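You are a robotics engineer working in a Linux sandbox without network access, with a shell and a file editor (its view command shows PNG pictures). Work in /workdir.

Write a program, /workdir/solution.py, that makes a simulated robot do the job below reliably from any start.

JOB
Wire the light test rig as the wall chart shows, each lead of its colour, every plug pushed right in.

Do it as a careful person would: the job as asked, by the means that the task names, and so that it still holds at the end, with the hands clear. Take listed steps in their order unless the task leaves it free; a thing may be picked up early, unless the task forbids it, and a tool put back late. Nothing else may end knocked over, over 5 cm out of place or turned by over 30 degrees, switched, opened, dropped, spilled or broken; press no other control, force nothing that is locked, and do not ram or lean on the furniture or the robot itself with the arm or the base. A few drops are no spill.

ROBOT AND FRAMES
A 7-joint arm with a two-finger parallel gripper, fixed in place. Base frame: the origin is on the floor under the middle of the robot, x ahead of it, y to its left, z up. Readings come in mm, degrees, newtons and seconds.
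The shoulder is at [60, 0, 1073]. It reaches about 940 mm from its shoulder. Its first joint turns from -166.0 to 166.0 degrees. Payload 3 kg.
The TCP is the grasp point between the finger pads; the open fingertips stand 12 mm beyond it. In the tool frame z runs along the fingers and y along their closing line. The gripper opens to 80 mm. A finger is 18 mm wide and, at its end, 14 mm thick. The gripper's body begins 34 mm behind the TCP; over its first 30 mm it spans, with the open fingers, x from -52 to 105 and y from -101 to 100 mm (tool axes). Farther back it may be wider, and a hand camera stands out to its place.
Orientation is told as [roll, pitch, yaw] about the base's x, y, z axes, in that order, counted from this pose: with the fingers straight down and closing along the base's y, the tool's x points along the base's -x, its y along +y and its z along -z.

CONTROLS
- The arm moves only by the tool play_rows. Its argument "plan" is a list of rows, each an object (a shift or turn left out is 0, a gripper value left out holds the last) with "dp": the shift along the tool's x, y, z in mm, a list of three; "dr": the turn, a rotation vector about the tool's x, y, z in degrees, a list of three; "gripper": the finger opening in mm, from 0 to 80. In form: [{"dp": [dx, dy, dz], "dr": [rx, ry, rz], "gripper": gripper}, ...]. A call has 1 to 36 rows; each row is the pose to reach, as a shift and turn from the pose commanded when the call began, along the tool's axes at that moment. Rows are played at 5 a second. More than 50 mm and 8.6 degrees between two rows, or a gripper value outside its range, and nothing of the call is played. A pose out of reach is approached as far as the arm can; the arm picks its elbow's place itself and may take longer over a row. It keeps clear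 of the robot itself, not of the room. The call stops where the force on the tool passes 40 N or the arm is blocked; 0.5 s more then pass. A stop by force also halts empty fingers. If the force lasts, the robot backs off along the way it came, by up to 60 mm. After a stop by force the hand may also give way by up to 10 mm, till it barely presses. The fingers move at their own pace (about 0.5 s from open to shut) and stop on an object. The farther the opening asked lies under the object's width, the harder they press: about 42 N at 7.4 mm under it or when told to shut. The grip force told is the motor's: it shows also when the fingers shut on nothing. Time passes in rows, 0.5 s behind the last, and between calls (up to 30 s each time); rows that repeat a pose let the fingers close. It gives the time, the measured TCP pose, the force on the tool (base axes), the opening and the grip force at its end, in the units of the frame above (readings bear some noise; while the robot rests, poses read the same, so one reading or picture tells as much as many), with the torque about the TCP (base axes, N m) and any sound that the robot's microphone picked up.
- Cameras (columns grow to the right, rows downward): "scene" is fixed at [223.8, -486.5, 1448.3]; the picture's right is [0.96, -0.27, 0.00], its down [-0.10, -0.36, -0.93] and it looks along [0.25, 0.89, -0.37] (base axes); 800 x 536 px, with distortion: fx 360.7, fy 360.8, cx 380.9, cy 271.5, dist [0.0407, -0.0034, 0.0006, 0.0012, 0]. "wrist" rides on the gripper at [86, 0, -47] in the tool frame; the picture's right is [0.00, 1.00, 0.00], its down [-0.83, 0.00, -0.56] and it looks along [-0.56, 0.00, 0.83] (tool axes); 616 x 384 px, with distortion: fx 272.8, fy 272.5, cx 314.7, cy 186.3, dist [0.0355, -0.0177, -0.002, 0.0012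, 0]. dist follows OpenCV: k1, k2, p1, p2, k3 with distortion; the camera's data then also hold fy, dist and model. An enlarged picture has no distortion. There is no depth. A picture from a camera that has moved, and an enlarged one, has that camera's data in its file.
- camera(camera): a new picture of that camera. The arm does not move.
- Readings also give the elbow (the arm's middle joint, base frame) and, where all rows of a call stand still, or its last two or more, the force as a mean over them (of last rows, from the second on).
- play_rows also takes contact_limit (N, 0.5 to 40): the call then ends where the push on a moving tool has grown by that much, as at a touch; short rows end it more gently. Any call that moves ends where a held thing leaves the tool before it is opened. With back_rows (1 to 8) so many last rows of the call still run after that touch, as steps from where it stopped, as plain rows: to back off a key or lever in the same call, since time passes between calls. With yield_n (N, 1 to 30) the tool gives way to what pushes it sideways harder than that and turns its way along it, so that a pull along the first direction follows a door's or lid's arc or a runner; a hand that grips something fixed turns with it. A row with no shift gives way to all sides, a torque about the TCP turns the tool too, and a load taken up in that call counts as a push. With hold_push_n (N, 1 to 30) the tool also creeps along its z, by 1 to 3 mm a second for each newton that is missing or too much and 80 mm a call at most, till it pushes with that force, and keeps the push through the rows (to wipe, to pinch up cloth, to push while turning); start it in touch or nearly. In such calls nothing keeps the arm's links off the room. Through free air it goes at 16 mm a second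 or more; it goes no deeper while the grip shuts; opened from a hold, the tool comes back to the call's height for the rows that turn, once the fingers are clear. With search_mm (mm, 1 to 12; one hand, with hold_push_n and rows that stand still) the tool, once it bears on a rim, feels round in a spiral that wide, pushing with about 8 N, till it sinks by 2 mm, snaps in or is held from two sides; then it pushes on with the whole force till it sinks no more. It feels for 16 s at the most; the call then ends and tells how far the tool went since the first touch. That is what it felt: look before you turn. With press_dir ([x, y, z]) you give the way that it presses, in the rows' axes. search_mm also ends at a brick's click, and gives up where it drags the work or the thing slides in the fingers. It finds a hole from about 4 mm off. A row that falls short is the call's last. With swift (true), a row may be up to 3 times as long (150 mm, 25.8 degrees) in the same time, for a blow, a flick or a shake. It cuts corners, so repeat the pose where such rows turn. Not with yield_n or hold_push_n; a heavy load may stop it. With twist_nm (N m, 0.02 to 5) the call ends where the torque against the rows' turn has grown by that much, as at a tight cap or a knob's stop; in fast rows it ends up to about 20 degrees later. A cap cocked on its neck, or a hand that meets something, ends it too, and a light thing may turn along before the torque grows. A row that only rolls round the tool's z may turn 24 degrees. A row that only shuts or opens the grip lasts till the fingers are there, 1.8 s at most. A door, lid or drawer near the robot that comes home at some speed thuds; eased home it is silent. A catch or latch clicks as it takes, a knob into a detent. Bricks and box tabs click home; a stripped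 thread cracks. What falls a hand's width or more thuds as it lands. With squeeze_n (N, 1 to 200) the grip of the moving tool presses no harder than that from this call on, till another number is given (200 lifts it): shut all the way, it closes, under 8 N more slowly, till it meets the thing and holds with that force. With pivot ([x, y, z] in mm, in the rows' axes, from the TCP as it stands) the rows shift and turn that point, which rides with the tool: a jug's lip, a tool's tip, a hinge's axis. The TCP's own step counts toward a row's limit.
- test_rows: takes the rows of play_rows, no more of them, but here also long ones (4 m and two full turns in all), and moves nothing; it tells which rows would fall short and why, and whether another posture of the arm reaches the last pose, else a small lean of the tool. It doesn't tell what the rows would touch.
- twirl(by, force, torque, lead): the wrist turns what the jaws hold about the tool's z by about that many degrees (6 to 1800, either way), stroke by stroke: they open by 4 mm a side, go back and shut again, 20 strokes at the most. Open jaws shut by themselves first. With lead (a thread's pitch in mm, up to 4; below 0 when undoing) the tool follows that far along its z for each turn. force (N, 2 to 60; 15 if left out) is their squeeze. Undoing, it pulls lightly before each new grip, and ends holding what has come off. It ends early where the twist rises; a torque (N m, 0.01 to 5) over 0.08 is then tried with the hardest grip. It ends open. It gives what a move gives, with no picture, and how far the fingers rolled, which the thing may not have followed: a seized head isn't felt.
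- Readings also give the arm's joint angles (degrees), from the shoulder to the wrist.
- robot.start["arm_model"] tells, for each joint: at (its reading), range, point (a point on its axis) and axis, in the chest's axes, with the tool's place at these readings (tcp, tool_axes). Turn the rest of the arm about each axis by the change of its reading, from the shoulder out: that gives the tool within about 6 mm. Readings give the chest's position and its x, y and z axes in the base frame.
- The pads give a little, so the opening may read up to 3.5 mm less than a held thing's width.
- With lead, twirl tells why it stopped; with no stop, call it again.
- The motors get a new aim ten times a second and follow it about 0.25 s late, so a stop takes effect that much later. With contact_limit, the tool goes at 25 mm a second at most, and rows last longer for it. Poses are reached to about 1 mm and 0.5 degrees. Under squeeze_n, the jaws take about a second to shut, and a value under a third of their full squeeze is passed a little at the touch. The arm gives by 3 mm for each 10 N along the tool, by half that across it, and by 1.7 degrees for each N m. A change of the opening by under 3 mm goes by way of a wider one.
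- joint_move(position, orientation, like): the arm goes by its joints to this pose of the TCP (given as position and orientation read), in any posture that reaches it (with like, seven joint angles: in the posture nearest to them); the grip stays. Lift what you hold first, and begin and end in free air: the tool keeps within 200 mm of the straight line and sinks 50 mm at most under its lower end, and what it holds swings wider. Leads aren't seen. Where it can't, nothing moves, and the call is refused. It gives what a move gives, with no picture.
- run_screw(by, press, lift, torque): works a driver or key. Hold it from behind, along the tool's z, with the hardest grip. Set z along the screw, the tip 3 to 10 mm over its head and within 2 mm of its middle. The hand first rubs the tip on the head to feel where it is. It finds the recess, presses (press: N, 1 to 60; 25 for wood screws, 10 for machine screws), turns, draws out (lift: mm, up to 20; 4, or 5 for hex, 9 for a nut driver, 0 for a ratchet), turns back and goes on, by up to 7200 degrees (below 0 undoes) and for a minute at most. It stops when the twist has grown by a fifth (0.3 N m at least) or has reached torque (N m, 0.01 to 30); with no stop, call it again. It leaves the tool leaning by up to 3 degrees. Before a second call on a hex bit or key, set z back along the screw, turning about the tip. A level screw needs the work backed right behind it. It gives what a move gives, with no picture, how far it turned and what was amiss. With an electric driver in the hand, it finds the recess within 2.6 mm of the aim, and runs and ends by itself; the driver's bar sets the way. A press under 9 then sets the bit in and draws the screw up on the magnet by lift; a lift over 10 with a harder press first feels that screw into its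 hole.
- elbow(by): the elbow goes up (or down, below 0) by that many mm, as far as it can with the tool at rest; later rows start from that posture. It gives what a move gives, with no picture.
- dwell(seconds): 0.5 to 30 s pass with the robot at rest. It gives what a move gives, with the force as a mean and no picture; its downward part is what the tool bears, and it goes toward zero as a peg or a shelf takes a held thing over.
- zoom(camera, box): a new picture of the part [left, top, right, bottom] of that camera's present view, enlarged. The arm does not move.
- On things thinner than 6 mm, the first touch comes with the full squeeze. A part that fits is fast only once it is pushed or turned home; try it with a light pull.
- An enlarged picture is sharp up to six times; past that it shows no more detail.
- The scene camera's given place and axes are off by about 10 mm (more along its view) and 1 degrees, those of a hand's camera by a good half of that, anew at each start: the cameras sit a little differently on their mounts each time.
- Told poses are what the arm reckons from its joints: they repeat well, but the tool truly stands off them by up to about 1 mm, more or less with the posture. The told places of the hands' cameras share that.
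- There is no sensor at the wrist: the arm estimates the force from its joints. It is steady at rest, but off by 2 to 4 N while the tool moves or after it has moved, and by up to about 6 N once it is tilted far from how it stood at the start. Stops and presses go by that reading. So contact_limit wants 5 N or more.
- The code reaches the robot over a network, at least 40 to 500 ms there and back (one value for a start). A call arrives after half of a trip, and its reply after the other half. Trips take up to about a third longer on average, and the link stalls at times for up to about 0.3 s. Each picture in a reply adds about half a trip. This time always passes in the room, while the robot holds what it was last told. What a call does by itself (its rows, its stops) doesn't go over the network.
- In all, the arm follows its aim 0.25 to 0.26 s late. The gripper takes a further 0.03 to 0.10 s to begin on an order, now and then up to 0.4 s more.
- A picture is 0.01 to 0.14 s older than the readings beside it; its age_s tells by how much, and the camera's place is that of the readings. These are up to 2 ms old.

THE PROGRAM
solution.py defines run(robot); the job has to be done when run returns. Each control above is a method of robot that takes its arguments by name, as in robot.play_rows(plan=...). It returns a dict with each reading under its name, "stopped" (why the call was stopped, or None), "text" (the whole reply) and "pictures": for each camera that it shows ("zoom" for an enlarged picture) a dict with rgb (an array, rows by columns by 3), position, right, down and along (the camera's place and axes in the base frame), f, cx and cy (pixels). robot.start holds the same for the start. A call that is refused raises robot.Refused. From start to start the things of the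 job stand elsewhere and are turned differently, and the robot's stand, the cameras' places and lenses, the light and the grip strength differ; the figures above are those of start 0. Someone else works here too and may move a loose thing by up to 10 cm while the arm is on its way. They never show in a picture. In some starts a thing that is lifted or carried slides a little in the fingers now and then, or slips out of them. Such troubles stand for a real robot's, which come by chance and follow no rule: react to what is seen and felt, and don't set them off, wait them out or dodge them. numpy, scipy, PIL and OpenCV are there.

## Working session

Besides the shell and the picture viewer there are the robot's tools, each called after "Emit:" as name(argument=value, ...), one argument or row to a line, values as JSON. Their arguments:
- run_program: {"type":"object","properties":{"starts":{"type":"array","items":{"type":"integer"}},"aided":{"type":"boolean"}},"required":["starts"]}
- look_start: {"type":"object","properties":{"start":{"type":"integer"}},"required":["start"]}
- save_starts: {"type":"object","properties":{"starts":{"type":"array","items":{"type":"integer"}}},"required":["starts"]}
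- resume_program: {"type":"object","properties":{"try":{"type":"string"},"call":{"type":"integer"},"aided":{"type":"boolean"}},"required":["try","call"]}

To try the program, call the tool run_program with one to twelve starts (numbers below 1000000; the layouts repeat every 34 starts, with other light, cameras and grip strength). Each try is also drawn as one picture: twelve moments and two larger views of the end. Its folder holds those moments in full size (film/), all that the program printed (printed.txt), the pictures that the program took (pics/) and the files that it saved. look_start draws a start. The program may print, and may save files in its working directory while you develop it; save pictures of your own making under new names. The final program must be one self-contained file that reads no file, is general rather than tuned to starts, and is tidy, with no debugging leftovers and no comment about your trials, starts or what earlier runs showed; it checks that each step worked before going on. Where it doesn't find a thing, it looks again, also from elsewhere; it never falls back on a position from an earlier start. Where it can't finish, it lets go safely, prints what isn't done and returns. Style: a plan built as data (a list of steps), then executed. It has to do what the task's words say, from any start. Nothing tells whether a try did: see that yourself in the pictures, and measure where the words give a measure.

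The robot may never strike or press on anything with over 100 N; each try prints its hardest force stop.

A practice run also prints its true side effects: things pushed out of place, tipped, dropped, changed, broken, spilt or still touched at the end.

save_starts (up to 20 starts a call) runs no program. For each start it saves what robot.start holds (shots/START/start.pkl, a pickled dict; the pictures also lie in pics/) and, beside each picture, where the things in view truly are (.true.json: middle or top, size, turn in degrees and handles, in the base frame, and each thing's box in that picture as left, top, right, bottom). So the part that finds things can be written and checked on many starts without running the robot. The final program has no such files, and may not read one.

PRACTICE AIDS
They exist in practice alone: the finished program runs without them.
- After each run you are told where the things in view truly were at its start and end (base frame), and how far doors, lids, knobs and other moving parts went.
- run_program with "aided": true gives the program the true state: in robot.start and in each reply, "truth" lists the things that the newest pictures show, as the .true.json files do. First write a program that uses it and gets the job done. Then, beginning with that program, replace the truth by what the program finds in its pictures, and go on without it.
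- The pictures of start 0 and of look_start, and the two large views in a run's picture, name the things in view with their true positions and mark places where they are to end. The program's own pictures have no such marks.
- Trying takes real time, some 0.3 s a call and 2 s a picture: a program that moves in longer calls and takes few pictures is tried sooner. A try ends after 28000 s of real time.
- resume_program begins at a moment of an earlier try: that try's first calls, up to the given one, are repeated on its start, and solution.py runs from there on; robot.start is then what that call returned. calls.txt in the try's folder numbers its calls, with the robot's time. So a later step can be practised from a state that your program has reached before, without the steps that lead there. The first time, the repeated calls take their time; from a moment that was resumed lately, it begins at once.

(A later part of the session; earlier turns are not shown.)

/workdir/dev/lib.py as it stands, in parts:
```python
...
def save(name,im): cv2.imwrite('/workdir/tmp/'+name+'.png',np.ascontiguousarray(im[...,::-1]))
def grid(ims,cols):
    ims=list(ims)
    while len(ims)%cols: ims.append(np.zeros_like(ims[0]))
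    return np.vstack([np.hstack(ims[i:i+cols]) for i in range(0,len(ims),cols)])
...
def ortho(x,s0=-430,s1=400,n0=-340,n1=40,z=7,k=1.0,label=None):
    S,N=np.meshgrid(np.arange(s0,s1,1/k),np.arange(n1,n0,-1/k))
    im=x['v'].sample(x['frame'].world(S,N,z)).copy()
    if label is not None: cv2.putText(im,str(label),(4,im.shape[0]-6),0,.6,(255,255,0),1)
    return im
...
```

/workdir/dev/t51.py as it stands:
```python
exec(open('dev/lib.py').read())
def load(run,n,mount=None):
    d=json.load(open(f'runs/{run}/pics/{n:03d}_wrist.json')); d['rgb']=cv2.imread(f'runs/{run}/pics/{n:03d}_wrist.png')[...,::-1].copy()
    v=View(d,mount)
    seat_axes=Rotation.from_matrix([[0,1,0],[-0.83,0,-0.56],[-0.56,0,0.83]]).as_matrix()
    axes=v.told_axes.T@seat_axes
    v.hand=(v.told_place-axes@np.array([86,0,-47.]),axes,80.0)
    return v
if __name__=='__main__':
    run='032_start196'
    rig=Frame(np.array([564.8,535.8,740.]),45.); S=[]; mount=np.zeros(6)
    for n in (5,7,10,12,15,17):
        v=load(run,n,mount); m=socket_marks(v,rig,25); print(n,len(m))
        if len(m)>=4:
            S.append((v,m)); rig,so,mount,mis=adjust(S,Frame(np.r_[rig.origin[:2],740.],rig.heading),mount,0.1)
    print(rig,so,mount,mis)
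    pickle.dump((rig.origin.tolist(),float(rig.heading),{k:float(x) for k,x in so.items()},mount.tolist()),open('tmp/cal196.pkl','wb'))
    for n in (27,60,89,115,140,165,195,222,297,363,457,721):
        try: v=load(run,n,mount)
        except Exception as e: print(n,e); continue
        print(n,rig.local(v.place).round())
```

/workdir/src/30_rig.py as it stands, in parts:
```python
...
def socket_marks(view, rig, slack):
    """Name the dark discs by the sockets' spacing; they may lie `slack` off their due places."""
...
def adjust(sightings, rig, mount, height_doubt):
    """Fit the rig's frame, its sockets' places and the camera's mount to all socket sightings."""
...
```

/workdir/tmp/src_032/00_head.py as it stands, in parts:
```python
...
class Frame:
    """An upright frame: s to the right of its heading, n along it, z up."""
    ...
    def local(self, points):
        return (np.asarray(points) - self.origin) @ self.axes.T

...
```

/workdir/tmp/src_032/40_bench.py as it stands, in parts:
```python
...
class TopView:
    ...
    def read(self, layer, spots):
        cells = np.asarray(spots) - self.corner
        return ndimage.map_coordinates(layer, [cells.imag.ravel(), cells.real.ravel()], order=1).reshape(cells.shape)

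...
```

Emit:
run_program(
  starts=[230,264,206,208,210,211,212,213,214,216,217,218],
)

```text
start 230: the program ran to its end; ended at 685 s after 321 calls; force stops 0; side effects: none; picture: runs/034_start230/film.png
truly, at the start (base frame, mm): black test lead middle [188.0, 641.0, 743.0]; black barrel plug middle [102.0, 590.0, 747.0], turned 136.0 degrees; black barrel plug middle [139.0, 554.0, 747.0], turned 136.0 degrees; black test lead middle [415.0, 608.0, 743.0]; black barrel plug middle [315.0, 619.0, 747.0], turned 99.0 degrees; black barrel plug middle [325.0, 568.0, 747.0], turned 99.0 degrees; green test lead middle [613.0, 429.0, 743.0]; green barrel plug middle [550.0, 365.0, 747.0], turned 171.0 degrees; green barrel plug middle [601.0, 357.0, 747.0], turned 171.0 degrees; blue test lead middle [656.0, 243.0, 743.0]; blue barrel plug middle [588.0, 143.0, 747.0], turned 158.0 degrees; blue barrel plug middle [636.0, 124.0, 747.0], turned 158.0 degrees; red test lead middle [476.0, 537.0, 743.0]; red barrel plug middle [373.0, 485.0, 747.0], turned 169.0 degrees; red barrel plug middle [424.0, 475.0, 747.0], turned 169.0 degrees
truly, at the end (base frame, mm): black test lead middle [281.0, 671.0, 763.0]; black barrel plug middle [375.0, 708.0, 782.0], turned -45.0 degrees; black barrel plug middle [316.0, 767.0, 782.0], turned -45.0 degrees; black test lead middle [375.0, 576.0, 763.0]; black barrel plug middle [463.0, 620.0, 783.0], turned -45.0 degrees; black barrel plug middle [412.0, 671.0, 782.0], turned -45.0 degrees; green test lead middle [531.0, 442.0, 753.0]; green barrel plug middle [688.0, 395.0, 782.0], turned -46.0 degrees; green barrel plug middle [494.0, 589.0, 782.0], turned -44.0 degrees; blue test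 lead middle [589.0, 386.0, 762.0]; blue barrel plug middle [525.0, 558.0, 782.0], turned -45.0 degrees; blue barrel plug middle [755.0, 327.0, 782.0], turned -44.0 degrees; red test lead middle [512.0, 474.0, 760.0]; red barrel plug middle [556.0, 527.0, 782.0], turned -45.0 degrees; red barrel plug middle [621.0, 462.0, 783.0], turned -46.0 degrees
The rig is wired as the chart shows.

start 264: the program ran to its end; ended at 893 s after 374 calls; force stops 0; side effects: none; picture: runs/034_start264/film.png
truly, at the start (base frame, mm): black test lead middle [188.0, 641.0, 743.0]; black barrel plug middle [102.0, 590.0, 747.0], turned 136.0 degrees; black barrel plug middle [139.0, 554.0, 747.0], turned 136.0 degrees; black test lead middle [415.0, 608.0, 743.0]; black barrel plug middle [315.0, 619.0, 747.0], turned 99.0 degrees; black barrel plug middle [325.0, 568.0, 747.0], turned 99.0 degrees; green test lead middle [613.0, 429.0, 743.0]; green barrel plug middle [550.0, 365.0, 747.0], turned 171.0 degrees; green barrel plug middle [601.0, 357.0, 747.0], turned 171.0 degrees; blue test lead middle [656.0, 243.0, 743.0]; blue barrel plug middle [588.0, 143.0, 747.0], turned 158.0 degrees; blue barrel plug middle [636.0, 124.0, 747.0], turned 158.0 degrees; red test lead middle [476.0, 537.0, 743.0]; red barrel plug middle [373.0, 485.0, 747.0], turned 169.0 degrees; red barrel plug middle [424.0, 475.0, 747.0], turned 169.0 degrees
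truly, at the end (base frame, mm): black test lead middle [281.0, 670.0, 762.0]; black barrel plug middle [375.0, 708.0, 782.0], turned -45.0 degrees; black barrel plug middle [316.0, 767.0, 782.0], turned -45.0 degrees; black test lead middle [376.0, 576.0, 763.0]; black barrel plug middle [462.0, 620.0, 782.0], turned -45.0 degrees; black barrel plug middle [412.0, 671.0, 782.0], turned -44.0 degrees; green test lead middle [538.0, 459.0, 761.0]; green barrel plug middle [688.0, 395.0, 782.0], turned -45.0 degrees; green barrel plug middle [494.0, 589.0, 782.0], turned -44.0 degrees; blue test lead middle [591.0, 385.0, 757.0]; blue barrel plug middle [523.0, 557.0, 780.0], turned -47.0 degrees; blue barrel plug middle [755.0, 327.0, 782.0], turned -44.0 degrees; red test lead middle [527.0, 517.0, 771.0]; red barrel plug middle [556.0, 527.0, 782.0], turned -45.0 degrees; red barrel plug middle [621.0, 462.0, 782.0], turned -45.0 degrees
The rig is wired as the chart shows.

start 206: the program ran to its end; ended at 825 s after 378 calls; force stops 0; side effects: none; picture: runs/034_start206/film.png
truly, at the start (base frame, mm): black test lead middle [190.0, 591.0, 743.0]; black barrel plug middle [90.0, 589.0, 747.0], turned 106.0 degrees; black barrel plug middle [105.0, 539.0, 747.0], turned 106.0 degrees; black test lead middle [299.0, 453.0, 743.0]; black barrel plug middle [200.0, 447.0, 747.0], turned 108.0 degrees; black barrel plug middle [216.0, 398.0, 747.0], turned 108.0 degrees; green test lead middle [512.0, 390.0, 743.0]; green barrel plug middle [438.0, 352.0, 747.0], turned 125.0 degrees; green barrel plug middle [468.0, 309.0, 747.0], turned 125.0 degrees; blue test lead middle [536.0, 228.0, 743.0]; blue barrel plug middle [485.0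, 119.0, 747.0], turned 168.0 degrees; blue barrel plug middle [536.0, 108.0, 747.0], turned 168.0 degrees; red test lead middle [373.0, 489.0, 743.0]; red barrel plug middle [306.0, 391.0, 747.0], turned 159.0 degrees; red barrel plug middle [354.0, 372.0, 747.0], turned 159.0 degrees
truly, at the end (base frame, mm): black test lead middle [175.0, 635.0, 762.0]; black barrel plug middle [269.0, 673.0, 782.0], turned -46.0 degrees; black barrel plug middle [209.0, 732.0, 782.0], turned -45.0 degrees; black test lead middle [272.0, 540.0, 762.0]; black barrel plug middle [357.0, 585.0, 782.0], turned -45.0 degrees; black barrel plug middle [306.0, 636.0, 783.0], turned -45.0 degrees; green test lead middle [466.0, 443.0, 758.0]; green barrel plug middle [388.0, 554.0, 782.0], turned -45.0 degrees; green barrel plug middle [582.0, 359.0, 783.0], turned -46.0 degrees; blue test lead middle [488.0, 351.0, 767.0]; blue barrel plug middle [419.0, 523.0, 782.0], turned -45.0 degrees; blue barrel plug middle [649.0, 292.0, 782.0], turned -45.0 degrees; red test lead middle [429.0, 371.0, 762.0]; red barrel plug middle [450.0, 492.0, 782.0], turned -45.0 degrees; red barrel plug middle [514.0, 427.0, 781.0], turned 135.0 degrees
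green lead from splitter A to green IN: a finger came down on something; looking again
The rig is wired as the chart shows.

start 208: the program ran to its end; ended at 625 s after 290 calls; force stops 0; side effects: none; picture: runs/034_start208/film.png
truly, at the start (base frame, mm): black test lead middle [226.0, 580.0, 743.0]; black barrel plug middle [134.0, 543.0, 747.0], turned 127.0 degrees; black barrel plug middle [165.0, 501.0, 747.0], turned 127.0 degrees; black test lead middle [342.0, 533.0, 743.0]; black barrel plug middle [255.0, 486.0, 747.0], turned 134.0 degrees; black barrel plug middle [291.0, 448.0, 747.0], turned 134.0 degrees; green test lead middle [555.0, 392.0, 743.0]; green barrel plug middle [442.0, 357.0, 747.0], turned 141.0 degrees; green barrel plug middle [482.0, 325.0, 747.0], turned 141.0 degrees; blue test lead middle [674.0, 245.0, 743.0]; blue barrel plug middle [558.0, 212.0, 747.0], turned 118.0 degrees; blue barrel plug middle [582.0, 166.0, 747.0], turned 118.0 degrees; red test lead middle [416.0, 416.0, 743.0]; red barrel plug middle [333.0, 328.0, 747.0], turned 149.0 degrees; red barrel plug middle [377.0, 302.0, 747.0], turned 149.0 degrees
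truly, at the end (base frame, mm): black test lead middle [246.0, 635.0, 762.0]; black barrel plug middle [340.0, 673.0, 782.0], turned -45.0 degrees; black barrel plug middle [280.0, 732.0, 782.0], turned -45.0 degrees; black test lead middle [338.0, 543.0, 763.0]; black barrel plug middle [427.0, 585.0, 782.0], turned -45.0 degrees; black barrel plug middle [376.0, 636.0, 782.0], turned -45.0 degrees; green test lead middle [496.0, 386.0, 755.0]; green barrel plug middle [652.0, 359.0, 783.0], turned -44.0 degrees; green barrel plug middle [458.0, 554.0, 782.0], turned -44.0 degrees; blue test lead middle [541.0, 351.0, 767.0]; blue barrel plug middle [720.0, 292.0, 783.0], turned -46.0 degrees; blue barrel plug middle [490.0, 523.0, 782.0], turned -45.0 degrees; red test lead middle [485.0, 427.0, 759.0]; red barrel plug middle [586.0, 426.0, 782.0], turned -45.0 degrees; red barrel plug middle [520.0, 492.0, 783.0], turned -45.0 degrees
green lead from splitter A to green IN: the fingers closed to 4.0 mm, not on what they were to grip; looking again
The rig is wired as the chart shows.

start 210: the program ran to its end; ended at 634 s after 286 calls; force stops 0; side effects: none; picture: runs/034_start210/film.png
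truly, at the start (base frame, mm): black test lead middle [705.0, 401.0, 743.0]; black barrel plug middle [610.0, 371.0, 747.0], turned 123.0 degrees; black barrel plug middle [638.0, 327.0, 747.0], turned 123.0 degrees; black test lead middle [721.0, 246.0, 743.0]; black barrel plug middle [629.0, 275.0, 747.0], turned 87.0 degrees; black barrel plug middle [626.0, 223.0, 747.0], turned 87.0 degrees; green test lead middle [705.0, -50.0, 743.0]; green barrel plug middle [595.0, -43.0, 747.0], turned 84.0 degrees; green barrel plug middle [590.0, -95.0, 747.0], turned 84.0 degrees; blue test lead middle [739.0, -175.0, 743.0]; blue barrel plug middle [670.0, -140.0, 747.0], turned 65.0 degrees; blue barrel plug middle [648.0, -187.0, 747.0], turned 65.0 degrees; red test lead middle [641.0, 69.0, 743.0]; red barrel plug middle [552.0, 151.0, 747.0], turned 59.0 degrees; red barrel plug middle [526.0, 107.0, 747.0], turned 59.0 degrees
truly, at the end (base frame, mm): black test lead middle [675.0, 367.0, 762.0]; black barrel plug middle [766.0, 336.0, 782.0], turned -90.0 degrees; black barrel plug middle [765.0, 420.0, 783.0], turned -89.0 degrees; black test lead middle [675.0, 243.0, 762.0]; black barrel plug middle [766.0, 212.0, 782.0], turned -90.0 degrees; black barrel plug middle [766.0, 284.0, 782.0], turned -90.0 degrees; green test lead middle [678.0, 10.0, 760.0]; green barrel plug middle [766.0, -107.0, 782.0], turned -90.0 degrees; green barrel plug middle [766.0, 168.0, 782.0], turned 91.0 degrees; blue test lead middle [684.0, -39.0, 773.0]; blue barrel plug middle [766.0, -202.0, 782.0], turned -90.0 degrees; blue barrel plug middle [766.0, 124.0, 782.0], turned -89.0 degrees; red test lead middle [693.0, 40.0, 771.0]; red barrel plug middle [766.0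, -12.0, 782.0], turned -90.0 degrees; red barrel plug middle [766.0, 80.0, 783.0], turned -89.0 degrees
truly, parts that move: door lever turns from 0 (shut) to 40 (open) degrees: -0 at the start, -0 to -0 on the way, -0 at the end
The rig is wired as the chart shows.

start 211: the program ran to its end; ended at 641 s after 285 calls; force stops 0; side effects: none; picture: runs/034_start211/film.png
truly, at the start (base frame, mm): black test lead middle [223.0, 745.0, 744.0]; black barrel plug middle [137.0, 696.0, 747.0], turned 135.0 degrees; black barrel plug middle [173.0, 659.0, 747.0], turned 135.0 degrees; black test lead middle [188.0, 673.0, 743.0]; black barrel plug middle [147.0, 582.0, 747.0], turned 171.0 degrees; black barrel plug middle [199.0, 574.0, 747.0], turned 171.0 degrees; green test lead middle [548.0, 345.0, 743.0]; green barrel plug middle [427.0, 350.0, 747.0], turned 100.0 degrees; green barrel plug middle [436.0, 299.0, 747.0], turned 100.0 degrees; blue test lead middle [682.0, 340.0, 744.0]; blue barrel plug middle [619.0, 252.0, 747.0], turned 169.0 degrees; blue barrel plug middle [669.0, 242.0, 747.0], turned 169.0 degrees; red test lead middle [327.0, 552.0, 743.0]; red barrel plug middle [240.0, 468.0, 747.0], turned 146.0 degrees; red barrel plug middle [283.0, 439.0, 747.0], turned 146.0 degrees
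truly, at the end (base frame, mm): black test lead middle [297.0, 698.0, 772.0]; black barrel plug middle [340.0, 743.0, 782.0], turned -45.0 degrees; black barrel plug middle [280.0, 803.0, 782.0], turned 135.0 degrees; black test lead middle [333.0, 653.0, 767.0]; black barrel plug middle [376.0, 706.0, 782.0], turned -45.0 degrees; black barrel plug middle [427.0, 656.0, 782.0], turned 133.0 degrees; green test lead middle [541.0, 472.0, 757.0]; green barrel plug middle [653.0, 430.0, 782.0], turned -46.0 degrees; green barrel plug middle [458.0, 624.0, 783.0], turned -39.0 degrees; blue test lead middle [571.0, 457.0, 766.0]; blue barrel plug middle [720.0, 363.0, 782.0], turned 135.0 degrees; blue barrel plug middle [489.0, 593.0, 782.0], turned -45.0 degrees; red test lead middle [523.0, 528.0, 761.0]; red barrel plug middle [586.0, 497.0, 782.0], turned -45.0 degrees; red barrel plug middle [521.0, 562.0, 782.0], turned 135.0 degrees
The rig is wired as the chart shows.

start 212: the program ran to its end; ended at 571 s after 269 calls; force stops 0; side effects: none; picture: runs/034_start212/film.png
truly, at the start (base frame, mm): black test lead middle [158.0, 624.0, 743.0]; black barrel plug middle [61.0, 601.0, 747.0], turned 119.0 degrees; black barrel plug middle [86.0, 556.0, 747.0], turned 119.0 degrees; black test lead middle [325.0, 636.0, 743.0]; black barrel plug middle [234.0, 598.0, 747.0], turned 146.0 degrees; black barrel plug middle [277.0, 569.0, 747.0], turned 146.0 degrees; green test lead middle [516.0, 424.0, 743.0]; green barrel plug middle [420.0, 361.0, 747.0], turned 170.0 degrees; green barrel plug middle [471.0, 352.0, 747.0], turned 170.0 degrees; blue test lead middle [550.0, 282.0, 743.0]; blue barrel plug middle [438.0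, 237.0, 747.0], turned 125.0 degrees; blue barrel plug middle [467.0, 194.0, 747.0], turned 125.0 degrees; red test lead middle [418.0, 512.0, 743.0]; red barrel plug middle [309.0, 460.0, 747.0], turned 141.0 degrees; red barrel plug middle [349.0, 428.0, 747.0], turned 141.0 degrees
truly, at the end (base frame, mm): black test lead middle [210.0, 671.0, 762.0]; black barrel plug middle [304.0, 708.0, 782.0], turned -45.0 degrees; black barrel plug middle [245.0, 767.0, 782.0], turned -45.0 degrees; black test lead middle [295.0, 596.0, 760.0]; black barrel plug middle [392.0, 620.0, 781.0], turned -45.0 degrees; black barrel plug middle [341.0, 671.0, 782.0], turned -45.0 degrees; green test lead middle [488.0, 468.0, 756.0]; green barrel plug middle [423.0, 589.0, 782.0], turned -45.0 degrees; green barrel plug middle [617.0, 395.0, 781.0], turned -45.0 degrees; blue test lead middle [511.0, 384.0, 760.0]; blue barrel plug middle [685.0, 328.0, 782.0], turned -45.0 degrees; blue barrel plug middle [454.0, 558.0, 782.0], turned -45.0 degrees; red test lead middle [430.0, 479.0, 766.0]; red barrel plug middle [550.0, 462.0, 783.0], turned -46.0 degrees; red barrel plug middle [485.0, 527.0, 782.0], turned -45.0 degrees
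truly, parts that move: door lever turns from 0 (shut) to 40 (open) degrees: -0 at the start, -0 to -0 on the way, -0 at the end
The rig is wired as the chart shows.

start 213: the program ran to its end; ended at 698 s after 310 calls; force stops 1, the hardest at 40 N; side effects: none; picture: runs/034_start213/film.png
truly, at the start (base frame, mm): black test lead middle [196.0, 545.0, 744.0]; black barrel plug middle [97.0, 548.0, 747.0], turned 101.0 degrees; black barrel plug middle [108.0, 499.0, 747.0], turned 106.0 degrees; black test lead middle [266.0, 510.0, 744.0]; black barrel plug middle [196.0, 446.0, 747.0], turned 150.0 degrees; black barrel plug middle [234.0, 412.0, 747.0], turned 151.0 degrees; green test lead middle [485.0, 384.0, 743.0]; green barrel plug middle [375.0, 340.0, 747.0], turned 136.0 degrees; green barrel plug middle [412.0, 304.0, 747.0], turned 136.0 degrees; blue test lead middle [498.0, 279.0, 743.0]; blue barrel plug middle [396.0, 207.0, 747.0], turned 161.0 degrees; blue barrel plug middle [444.0, 190.0, 747.0], turned 161.0 degrees; red test lead middle [366.0, 401.0, 743.0]; red barrel plug middle [292.0, 328.0, 747.0], turned 116.0 degrees; red barrel plug middle [315.0, 282.0, 747.0], turned 116.0 degrees; blue t-shirt middle [685.0, 25.0, 788.0], its own corners (two of the hem, then the upper outer ends) [[613.0, 86.0, 748.0], [706.0, 31.0, 746.0], [537.0, -10.0, 756.0], [679.0, 116.0, 745.0]], the middle of its top edge [741.0, -76.0, 748.0], 12% lying open
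truly, at the end (base frame, mm): black test lead middle [210.0, 626.0, 766.0]; black barrel plug middle [269.0, 673.0, 782.0], turned -45.0 degrees; black test lead middle [288.0, 576.0, 761.0]; black barrel plug middle [357.0, 584.0, 782.0], turned -44.0 degrees; black barrel plug middle [306.0, 636.0, 782.0], turned -44.0 degrees; green test lead middle [451.0, 388.0, 759.0]; green barrel plug middle [582.0, 359.0, 782.0], turned -45.0 degrees; green barrel plug middle [388.0, 554.0, 782.0], turned 135.0 degrees; blue test lead middle [473.0, 353.0, 761.0]; blue barrel plug middle [649.0, 292.0, 783.0], turned -46.0 degrees; blue barrel plug middle [419.0, 523.0, 782.0], turned -45.0 degrees; red test lead middle [468.0, 428.0, 770.0]; red barrel plug middle [515.0, 427.0, 782.0], turned -45.0 degrees; red barrel plug middle [450.0, 492.0, 783.0], turned 138.0 degrees; blue t-shirt middle [685.0, 25.0, 788.0], its own corners (two of the hem, then the upper outer ends) [[613.0, 86.0, 748.0], [706.0, 31.0, 746.0], [537.0, -10.0, 756.0], [679.0, 116.0, 745.0]], the middle of its top edge [741.0, -76.0, 748.0], 12% lying open; grey laundry basket middle [675.0, 4.0, 785.0], turned -135.0 degrees
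The rig is wired as the chart shows.

start 214: the program ran to its end; ended at 598 s after 289 calls; force stops 0; side effects: none; picture: runs/034_start214/film.png
truly, at the start (base frame, mm): black test lead middle [248.0, 731.0, 743.0]; black barrel plug middle [186.0, 671.0, 747.0], turned 156.0 degrees; black barrel plug middle [233.0, 649.0, 747.0], turned 156.0 degrees; black test lead middle [277.0, 538.0, 743.0]; black barrel plug middle [184.0, 501.0, 747.0], turned 127.0 degrees; black barrel plug middle [215.0, 459.0, 747.0], turned 127.0 degrees; green test lead middle [550.0, 411.0, 743.0]; green barrel plug middle [455.0, 357.0, 747.0], turned 156.0 degrees; green barrel plug middle [502.0, 336.0, 747.0], turned 156.0 degrees; blue test lead middle [650.0, 309.0, 743.0]; blue barrel plug middle [567.0, 284.0, 747.0], turned 129.0 degrees; blue barrel plug middle [599.0, 244.0, 747.0], turned 129.0 degrees; red test lead middle [420.0, 462.0, 743.0]; red barrel plug middle [299.0, 467.0, 747.0], turned 100.0 degrees; red barrel plug middle [308.0, 416.0, 747.0], turned 100.0 degrees
truly, at the end (base frame, mm): black test lead middle [229.0, 671.0, 776.0]; black barrel plug middle [245.0, 767.0, 783.0], turned -45.0 degrees; black barrel plug middle [304.0, 708.0, 783.0], turned 134.0 degrees; black test lead middle [302.0, 579.0, 763.0]; black barrel plug middle [392.0, 620.0, 782.0], turned -46.0 degrees; black barrel plug middle [341.0, 671.0, 782.0], turned -46.0 degrees; green test lead middle [506.0, 460.0, 755.0]; green barrel plug middle [617.0, 395.0, 782.0], turned -45.0 degrees; green barrel plug middle [423.0, 589.0, 782.0], turned -45.0 degrees; blue test lead middle [522.0, 392.0, 755.0]; blue barrel plug middle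 [684.0, 328.0, 782.0], turned -46.0 degrees; blue barrel plug middle [454.0, 558.0, 782.0], turned -45.0 degrees; red test lead middle [445.0, 464.0, 763.0]; red barrel plug middle [550.0, 462.0, 782.0], turned -45.0 degrees; red barrel plug middle [485.0, 527.0, 783.0], turned -46.0 degrees
The rig is wired as the chart shows.

start 216: the program ran to its end; ended at 667 s after 292 calls; force stops 0; side effects: none; picture: runs/034_start216/film.png
truly, at the start (base frame, mm): black test lead middle [237.0, 633.0, 743.0]; black barrel plug middle [143.0, 598.0, 747.0], turned 125.0 degrees; black barrel plug middle [173.0, 556.0, 747.0], turned 125.0 degrees; black test lead middle [311.0, 592.0, 744.0]; black barrel plug middle [237.0, 540.0, 747.0], turned 146.0 degrees; black barrel plug middle [280.0, 511.0, 747.0], turned 146.0 degrees; green test lead middle [502.0, 381.0, 743.0]; green barrel plug middle [428.0, 304.0, 747.0], turned 159.0 degrees; green barrel plug middle [476.0, 285.0, 747.0], turned 159.0 degrees; blue test lead middle [598.0, 269.0, 743.0]; blue barrel plug middle [519.0, 197.0, 747.0], turned 135.0 degrees; blue barrel plug middle [556.0, 161.0, 747.0], turned 135.0 degrees; red test lead middle [406.0, 486.0, 743.0]; red barrel plug middle [333.0, 443.0, 747.0], turned 120.0 degrees; red barrel plug middle [359.0, 398.0, 747.0], turned 120.0 degrees
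truly, at the end (base frame, mm): black test lead middle [182.0, 631.0, 762.0]; black barrel plug middle [269.0, 673.0, 782.0], turned -46.0 degrees; black barrel plug middle [209.0, 732.0, 783.0], turned -45.0 degrees; black test lead middle [297.0, 543.0, 768.0]; black barrel plug middle [356.0, 585.0, 783.0], turned -46.0 degrees; black barrel plug middle [305.0, 636.0, 783.0], turned 135.0 degrees; green test lead middle [435.0, 426.0, 773.0]; green barrel plug middle [388.0, 554.0, 782.0], turned -45.0 degrees; green barrel plug middle [582.0, 359.0, 782.0], turned -45.0 degrees; blue test lead middle [484.0, 349.0, 762.0]; blue barrel plug middle [418.0, 523.0, 782.0], turned -46.0 degrees; blue barrel plug middle [649.0, 292.0, 783.0], turned -45.0 degrees; red test lead middle [461.0, 418.0, 756.0]; red barrel plug middle [515.0, 426.0, 782.0], turned -44.0 degrees; red barrel plug middle [450.0, 492.0, 782.0], turned -45.0 degrees
truly, parts that move: door lever turns from 0 (shut) to 40 (open) degrees: -0 at the start, -0 to -0 on the way, -0 at the end
The rig is wired as the chart shows.

start 217: the program ran to its end; ended at 557 s after 274 calls; force stops 0; side effects: none; picture: runs/034_start217/film.png
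truly, at the start (base frame, mm): black test lead middle [247.0, 620.0, 744.0]; black barrel plug middle [174.0, 549.0, 747.0], turned 151.0 degrees; black barrel plug middle [220.0, 527.0, 747.0], turned 146.0 degrees; black test lead middle [304.0, 569.0, 744.0]; black barrel plug middle [268.0, 478.0, 747.0], turned 171.0 degrees; black barrel plug middle [315.0, 470.0, 747.0], turned 172.0 degrees; green test lead middle [569.0, 330.0, 744.0]; green barrel plug middle [481.0, 245.0, 747.0], turned 143.0 degrees; green barrel plug middle [523.0, 224.0, 747.0], turned 142.0 degrees; blue test lead middle [747.0, 242.0, 743.0]; blue barrel plug middle [637.0, 224.0, 747.0], turned 96.0 degrees; blue barrel plug middle [643.0, 173.0, 747.0], turned 96.0 degrees; red test lead middle [529.0, 328.0, 743.0]; red barrel plug middle [408.0, 328.0, 747.0], turned 108.0 degrees; red barrel plug middle [421.0, 278.0, 747.0], turned 106.0 degrees
truly, at the end (base frame, mm): black test lead middle [313.0, 663.0, 763.0]; black barrel plug middle [375.0, 708.0, 782.0], turned -45.0 degrees; black test lead middle [388.0, 622.0, 760.0]; black barrel plug middle [463.0, 620.0, 782.0], turned -44.0 degrees; black barrel plug middle [412.0, 671.0, 782.0], turned 135.0 degrees; green test lead middle [522.0, 422.0, 760.0]; green barrel plug middle [688.0, 395.0, 782.0], turned -45.0 degrees; green barrel plug middle [494.0, 589.0, 782.0], turned -45.0 degrees; blue test lead middle [593.0, 383.0, 767.0]; blue barrel plug middle [525.0, 558.0, 783.0], turned -45.0 degrees; blue barrel plug middle [755.0, 327.0, 782.0], turned -45.0 degrees; red test lead middle [523.0, 404.0, 755.0]; red barrel plug middle [621.0, 462.0, 782.0], turned -45.0 degrees; red barrel plug middle [556.0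, 527.0, 782.0], turned -45.0 degrees
truly, parts that move: door lever turns from 0 (shut) to 40 (open) degrees: -0 at the start, -0 to -0 on the way, -0 at the end
The rig is wired as the chart shows.

start 218: the program ran to its end; ended at 620 s after 267 calls; force stops 0; side effects: none; picture: runs/034_start218/film.png
truly, at the start (base frame, mm): black test lead middle [299.0, 589.0, 743.0]; black barrel plug middle [201.0, 572.0, 747.0], turned 115.0 degrees; black barrel plug middle [223.0, 525.0, 747.0], turned 115.0 degrees; black test lead middle [349.0, 505.0, 743.0]; black barrel plug middle [261.0, 460.0, 747.0], turned 133.0 degrees; black barrel plug middle [296.0, 421.0, 747.0], turned 133.0 degrees; green test lead middle [555.0, 341.0, 743.0]; green barrel plug middle [458.0, 270.0, 747.0], turned 138.0 degrees; green barrel plug middle [496.0, 236.0, 747.0], turned 138.0 degrees; blue test lead middle [674.0, 175.0, 743.0]; blue barrel plug middle [561.0, 133.0, 747.0], turned 123.0 degrees; blue barrel plug middle [589.0, 90.0, 747.0], turned 123.0 degrees; red test lead middle [467.0, 500.0, 743.0]; red barrel plug middle [363.0, 492.0, 747.0], turned 117.0 degrees; red barrel plug middle [386.0, 446.0, 747.0], turned 117.0 degrees; blue t-shirt middle [756.0, 25.0, 788.0], its own corners (two of the hem, then the upper outer ends) [[684.0, 86.0, 748.0], [777.0, 31.0, 746.0], [608.0, -10.0, 756.0], [749.0, 116.0, 745.0]], the middle of its top edge [812.0, -76.0, 748.0], 12% lying open
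truly, at the end (base frame, mm): black test lead middle [248.0, 633.0, 763.0]; black barrel plug middle [339.0, 672.0, 783.0], turned -44.0 degrees; black barrel plug middle [280.0, 732.0, 783.0], turned -45.0 degrees; black test lead middle [380.0, 533.0, 769.0]; black barrel plug middle [426.0, 584.0, 783.0], turned -44.0 degrees; black barrel plug middle [376.0, 636.0, 783.0], turned 134.0 degrees; green test lead middle [485.0, 390.0, 759.0]; green barrel plug middle [653.0, 359.0, 782.0], turned -45.0 degrees; green barrel plug middle [458.0, 554.0, 782.0], turned -45.0 degrees; blue test lead middle [549.0, 352.0, 763.0]; blue barrel plug middle [489.0, 523.0, 782.0], turned -45.0 degrees; blue barrel plug middle [720.0, 292.0, 783.0], turned -45.0 degrees; red test lead middle [481.0, 448.0, 759.0]; red barrel plug middle [586.0, 426.0, 782.0], turned -45.0 degrees; red barrel plug middle [521.0, 492.0, 782.0], turned -45.0 degrees; blue t-shirt middle [756.0, 25.0, 788.0], its own corners (two of the hem, then the upper outer ends) [[684.0, 86.0, 748.0], [777.0, 31.0, 746.0], [608.0, -10.0, 756.0], [749.0, 116.0, 745.0]], the middle of its top edge [812.0, -76.0, 748.0], 12% lying open
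truly, parts that move: door lever turns from 0 (shut) to 40 (open) degrees: -0 at the start, -0 to -0 on the way, -0 at the end
The rig is wired as the chart shows.
```

```bash
cd /workdir && cat dev/t30.py && python3 dev/t30.py 028 | tail -15; for r in 264 213 217 218; do echo == $r; ls runs/034_start$r/pics | grep png | sed 's/_wrist.png//' | tr '\n' ' '; echo; done; awk '{d=$2-p; p=$2; if ($4=="camera") printf "c%s ",$1; else printf "%s:%.1f ",$1,d}' runs/034_start264/calls.txt
```

```text
exec(open('/workdir/dev/lib.py').read())
col={'supply OUT':'black','dimmer IN':'black','dimmer OUT':'black','splitter IN':'black','splitter A':'green','splitter B':'blue','splitter C':'red','red IN':'red','green IN':'green','blue IN':'blue'}
# true seating depth in all surveys, against the rig's fitted front
for f in sorted(sum((glob.glob(f'runs/{a}_start*/rec.pkl') for a in sys.argv[1:]),[])):
    run=f.split('/')[1]; R=pickle.load(open(f,'rb')); S=[i for i,x in enumerate(R['views']) if x['stack'][-1:]==['look_over_bench']]
    hist={}
    for i in S:
        x=R['views'][i]; rig=Frame(*x['rig'])
        for t in x['truth'] or []:
            if 'plug' in t['name']:
                s,n,z=rig.local(t['centre'])
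                for k,v in x['sockets'].items():
                    if abs(s-v)<5 and n>-30 and 36<z<48: hist.setdefault(k,[]).append((i,n))
    out=[]
    for k,h in hist.items():
        n=np.array([a[1] for a in h])
        if n.max()-n.min()>1.6: out.append(f"{k}: first {n[0]:.1f} min {n.min():.1f} last {n[-1]:.1f}")
    last=np.array([h[-1][1] for h in hist.values()])
    print(run,len(last),'last n %.1f..%.1f'%(last.min(),last.max()),out)
028_start134 10 last n -13.7..-12.5 []
028_start139 10 last n -14.5..-13.8 []
028_start141 10 last n -14.6..-13.1 []
028_start146 10 last n -14.1..-14.1 []
028_start147 10 last n -14.8..-14.2 []
028_start158 10 last n -13.9..-13.2 []
028_start160 10 last n -13.7..-12.8 []
028_start161 10 last n -14.4..-13.7 []
028_start162 10 last n -14.8..-13.6 []
028_start164 10 last n -14.3..-13.4 []
028_start166 10 last n -14.6..-13.1 []
028_start168 10 last n -15.1..-13.6 []
== 264
000_scene.png 000 002 005 007 010 013 015 018 020 023 025 028 034 037 039 042 060 062 065 067 070 088 090 092 095 097 114 117 119 121 137 139 141 144 146 162 164 167 171 173 192 194 196 198 201 217 220 222 225 227 242 244 246 250 252 268 271 274 276 278 293 295 297 300 315 317 319 321 323 348 350 352 364 366 368 379 381 383 395 397 399 402 404 419 422 424 
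== 213
000_scene.png 000 002 004 007 009 012 014 017 020 023 026 028 037 039 042 045 047 067 070 072 075 077 096 098 100 104 106 125 128 130 134 136 154 156 158 162 164 182 184 186 189 203 205 207 209 212 228 230 232 235 237 253 255 257 259 273 276 278 280 282 298 300 302 306 308 325 327 329 331 333 349 351 353 
== 217
000_scene.png 000 002 004 007 009 011 014 016 019 021 024 026 033 035 038 043 046 067 069 072 076 078 098 101 103 107 109 127 130 133 137 140 158 161 163 166 168 185 187 189 191 193 210 212 214 218 220 237 240 242 244 246 261 264 266 269 271 286 288 290 293 295 311 314 316 
== 218
000_scene.png 000 002 005 007 010 013 015 018 020 023 025 028 035 038 040 044 047 067 070 072 075 077 095 098 100 104 106 124 128 130 134 136 153 157 159 161 163 180 182 184 186 188 205 207 209 213 215 233 235 237 239 241 257 260 262 264 266 282 285 287 289 291 306 308 310 
1:2.8 c2 3:2.4 c4 5:4.5 c6 7:2.8 c8 9:2.7 c10 11:4.1 c12 13:3.0 c14 15:3.2 c16 17:3.5 c18 19:2.7 c20 21:2.6 c22 23:4.7 24:4.4 25:1.8 26:2.9 c27 28:2.6 c29 30:2.7 c31 32:5.0 c33 34:3.0 35:2.8 36:1.9 37:2.2 38:5.0 39:2.0 40:2.4 41:1.8 42:1.5 43:1.8 44:2.0 45:5.2 c46 47:2.8 c48 49:2.7 c50 51:4.6 c52 53:2.2 c54 55:3.5 56:3.0 57:1.9 58:2.2 59:3.6 60:2.4 61:2.5 62:5.1 63:1.8 64:1.4 65:1.8 66:1.9 67:2.4 c68 69:2.6 c70 71:2.7 c72 73:4.3 c74 75:2.2 c76 77:3.4 78:3.1 79:1.8 80:2.2 81:4.2 82:2.5 83:2.5 84:8.1 85:1.8 86:1.4 87:1.9 88:1.8 89:2.4 c90 91:2.8 c92 93:2.6 c94 95:4.7 c96 97:3.0 98:3.0 99:1.9 100:2.2 101:5.0 102:2.0 103:2.4 104:2.1 105:1.4 106:1.8 107:2.0 108:5.2 c109 110:2.6 c111 112:2.6 c113 114:4.7 c115 116:2.3 c117 118:3.4 119:3.0 120:1.9 121:2.5 122:4.6 123:2.4 124:2.4 125:5.1 126:1.8 127:1.6 128:1.8 129:1.9 130:2.4 c131 132:2.9 c133 134:2.6 c135 136:6.1 137:2.6 138:2.4 c139 140:2.3 c141 142:3.2 143:3.0 144:1.8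 145:2.3 146:6.2 147:2.5 148:2.4 149:2.2 150:3.9 151:1.8 152:1.4 153:1.9 154:1.8 155:2.6 156:2.1 c157 158:2.6 c159 160:2.6 c161 162:6.7 c163 164:2.3 165:2.1 c166 167:3.5 168:2.8 169:1.8 170:2.2 171:6.2 172:2.7 173:2.5 174:4.6 175:1.9 176:1.4 177:1.8 178:1.8 179:2.5 c180 181:2.7 182:2.1 c183 184:2.7 c185 186:5.0 c187 188:2.3 c189 190:3.5 191:3.0 192:1.9 193:2.2 194:4.4 195:2.4 196:2.5 197:5.7 198:1.8 199:1.4 200:1.8 201:1.9 202:2.4 c203 204:2.8 c205 206:2.6 c207 208:7.2 209:1.9 c210 211:2.4 c212 213:3.5 214:3.0 215:1.8 216:2.2 217:6.1 218:1.8 219:2.5 220:2.5 221:7.9 222:1.8 223:1.5 224:1.8 225:1.8 226:2.4 c227 228:2.9 229:2.0 c230 231:2.6 c232 233:6.6 c234 235:2.3 c236 237:3.3 238:3.0 239:1.8 240:2.3 241:6.0 242:2.4 243:2.6 244:5.8 245:1.8 246:1.4 247:1.8 248:1.8 249:2.4 c250 251:2.8 c252 253:2.8 c254 255:4.5 c256 257:2.9 258:2.8 259:2.0 260:2.2 261:6.3 262:2.0 263:2.5 264:1.8 265:1.4 266:1.8 267:2.0 268:4.9 269:1.8 c270 271:2.8 c272 273:2.7 c274 275:6.2 c276 277:2.3 c278 279:3.5 280:3.0 281:1.8 282:2.2 283:5.5 284:2.4 285:2.6 286:17.5 287:17.0 288:2.2 289:1.4 290:4.8 291:2.3 292:2.4 293:17.4 294:16.8 295:1.6 296:1.4 297:1.9 298:1.8 299:2.6 c300 301:2.6 c302 303:2.6 c304 305:4.8 306:3.0 307:1.8 308:2.9 309:2.7 310:1.4 311:1.4 312:1.8 313:1.8 314:2.6 c315 316:2.6 c317 318:2.8 c319 320:4.8 321:3.0 322:1.8 323:2.9 324:2.2 325:1.4 326:1.4 327:2.0 328:1.9 329:2.6 c330 331:2.8 c332 333:2.7 c334 335:4.8 336:2.8 337:1.8 338:2.8 339:2.3 340:1.4 341:1.4 342:1.8 343:1.8 344:2.7 c345 346:2.7 c347 348:2.7 c349 350:5.1 351:2.1 c352 353:2.3 c354 355:3.4 356:3.0 357:1.9 358:2.2 359:5.4 360:2.4 361:2.5 362:7.6 363:1.6 364:1.4 365:1.8 366:1.9 367:2.4 c368 369:2.8 370:1.9 c371 372:2.7 c373 374:3.4 
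```

View /workdir/runs/034_start264/film.png

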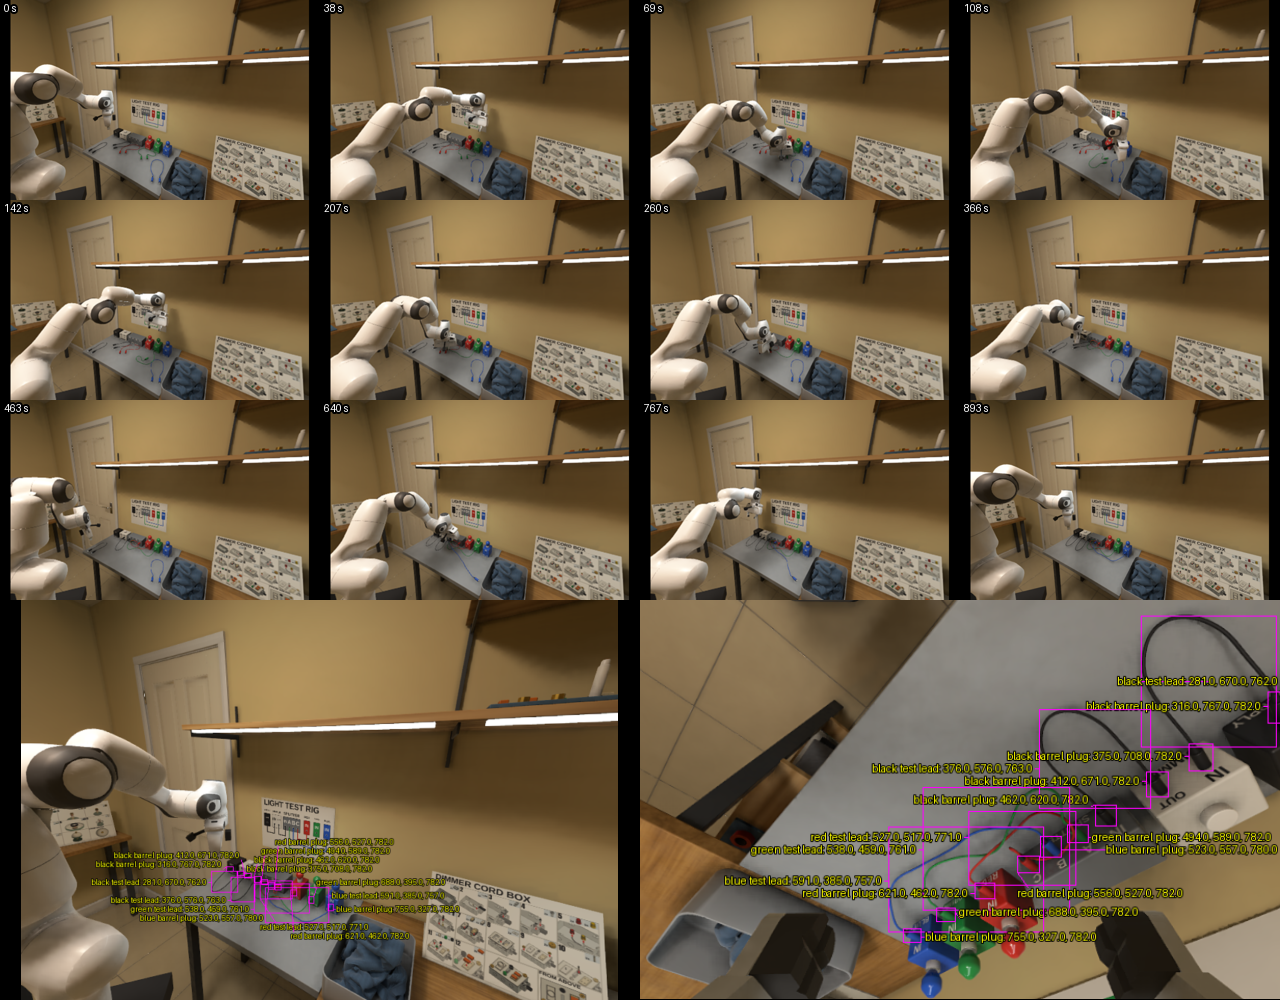

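```bash
cd /workdir && cat > dev/t54.py <<'E'
exec(open('dev/t51.py').read().split("if __name__")[0])
def calibrate(run,origin,heading,nums):
    rig=Frame(np.array(origin,float),heading); S=[]; mount=np.zeros(6)
    for n in nums:
        v=load(run,n,mount); m=socket_marks(v,rig,25)
        if len(m)>=4:
            S.append((v,m)); rig,so,mount,mis=adjust(S,Frame(np.r_[rig.origin[:2],740.],rig.heading),mount,0.1)
    return rig,so,mount
if __name__=='__main__':
    run='034_start264'
    rig,so,mount=calibrate(run,[566,536.6,740],45.,(5,7,10,13,15,18))
    pickle.dump((rig.origin.tolist(),float(rig.heading),{k:float(x) for k,x in so.items()},mount.tolist()),open('tmp/cal264.pkl','wb'))
    ims=[]
    for n in (194,317,350,366,381,397,402,422):
        v=load(run,n,mount); print(n,rig.local(v.place).round())
        ims.append(ortho(dict(v=v,frame=rig),-150,110,-130,40,z=42,k=2.3,label=n))
    save('a',grid(ims,3))
E
python3 dev/t54.py
```

```text
194 [ -20. -168.  369.]
317 [ -20. -169.  370.]
350 [ -19. -167.  369.]
366 [ -20. -168.  370.]
381 [ -19. -168.  370.]
397 [ -19. -167.  369.]
402 [ 296. -247.  216.]
422 [ -19. -168.  370.]
```

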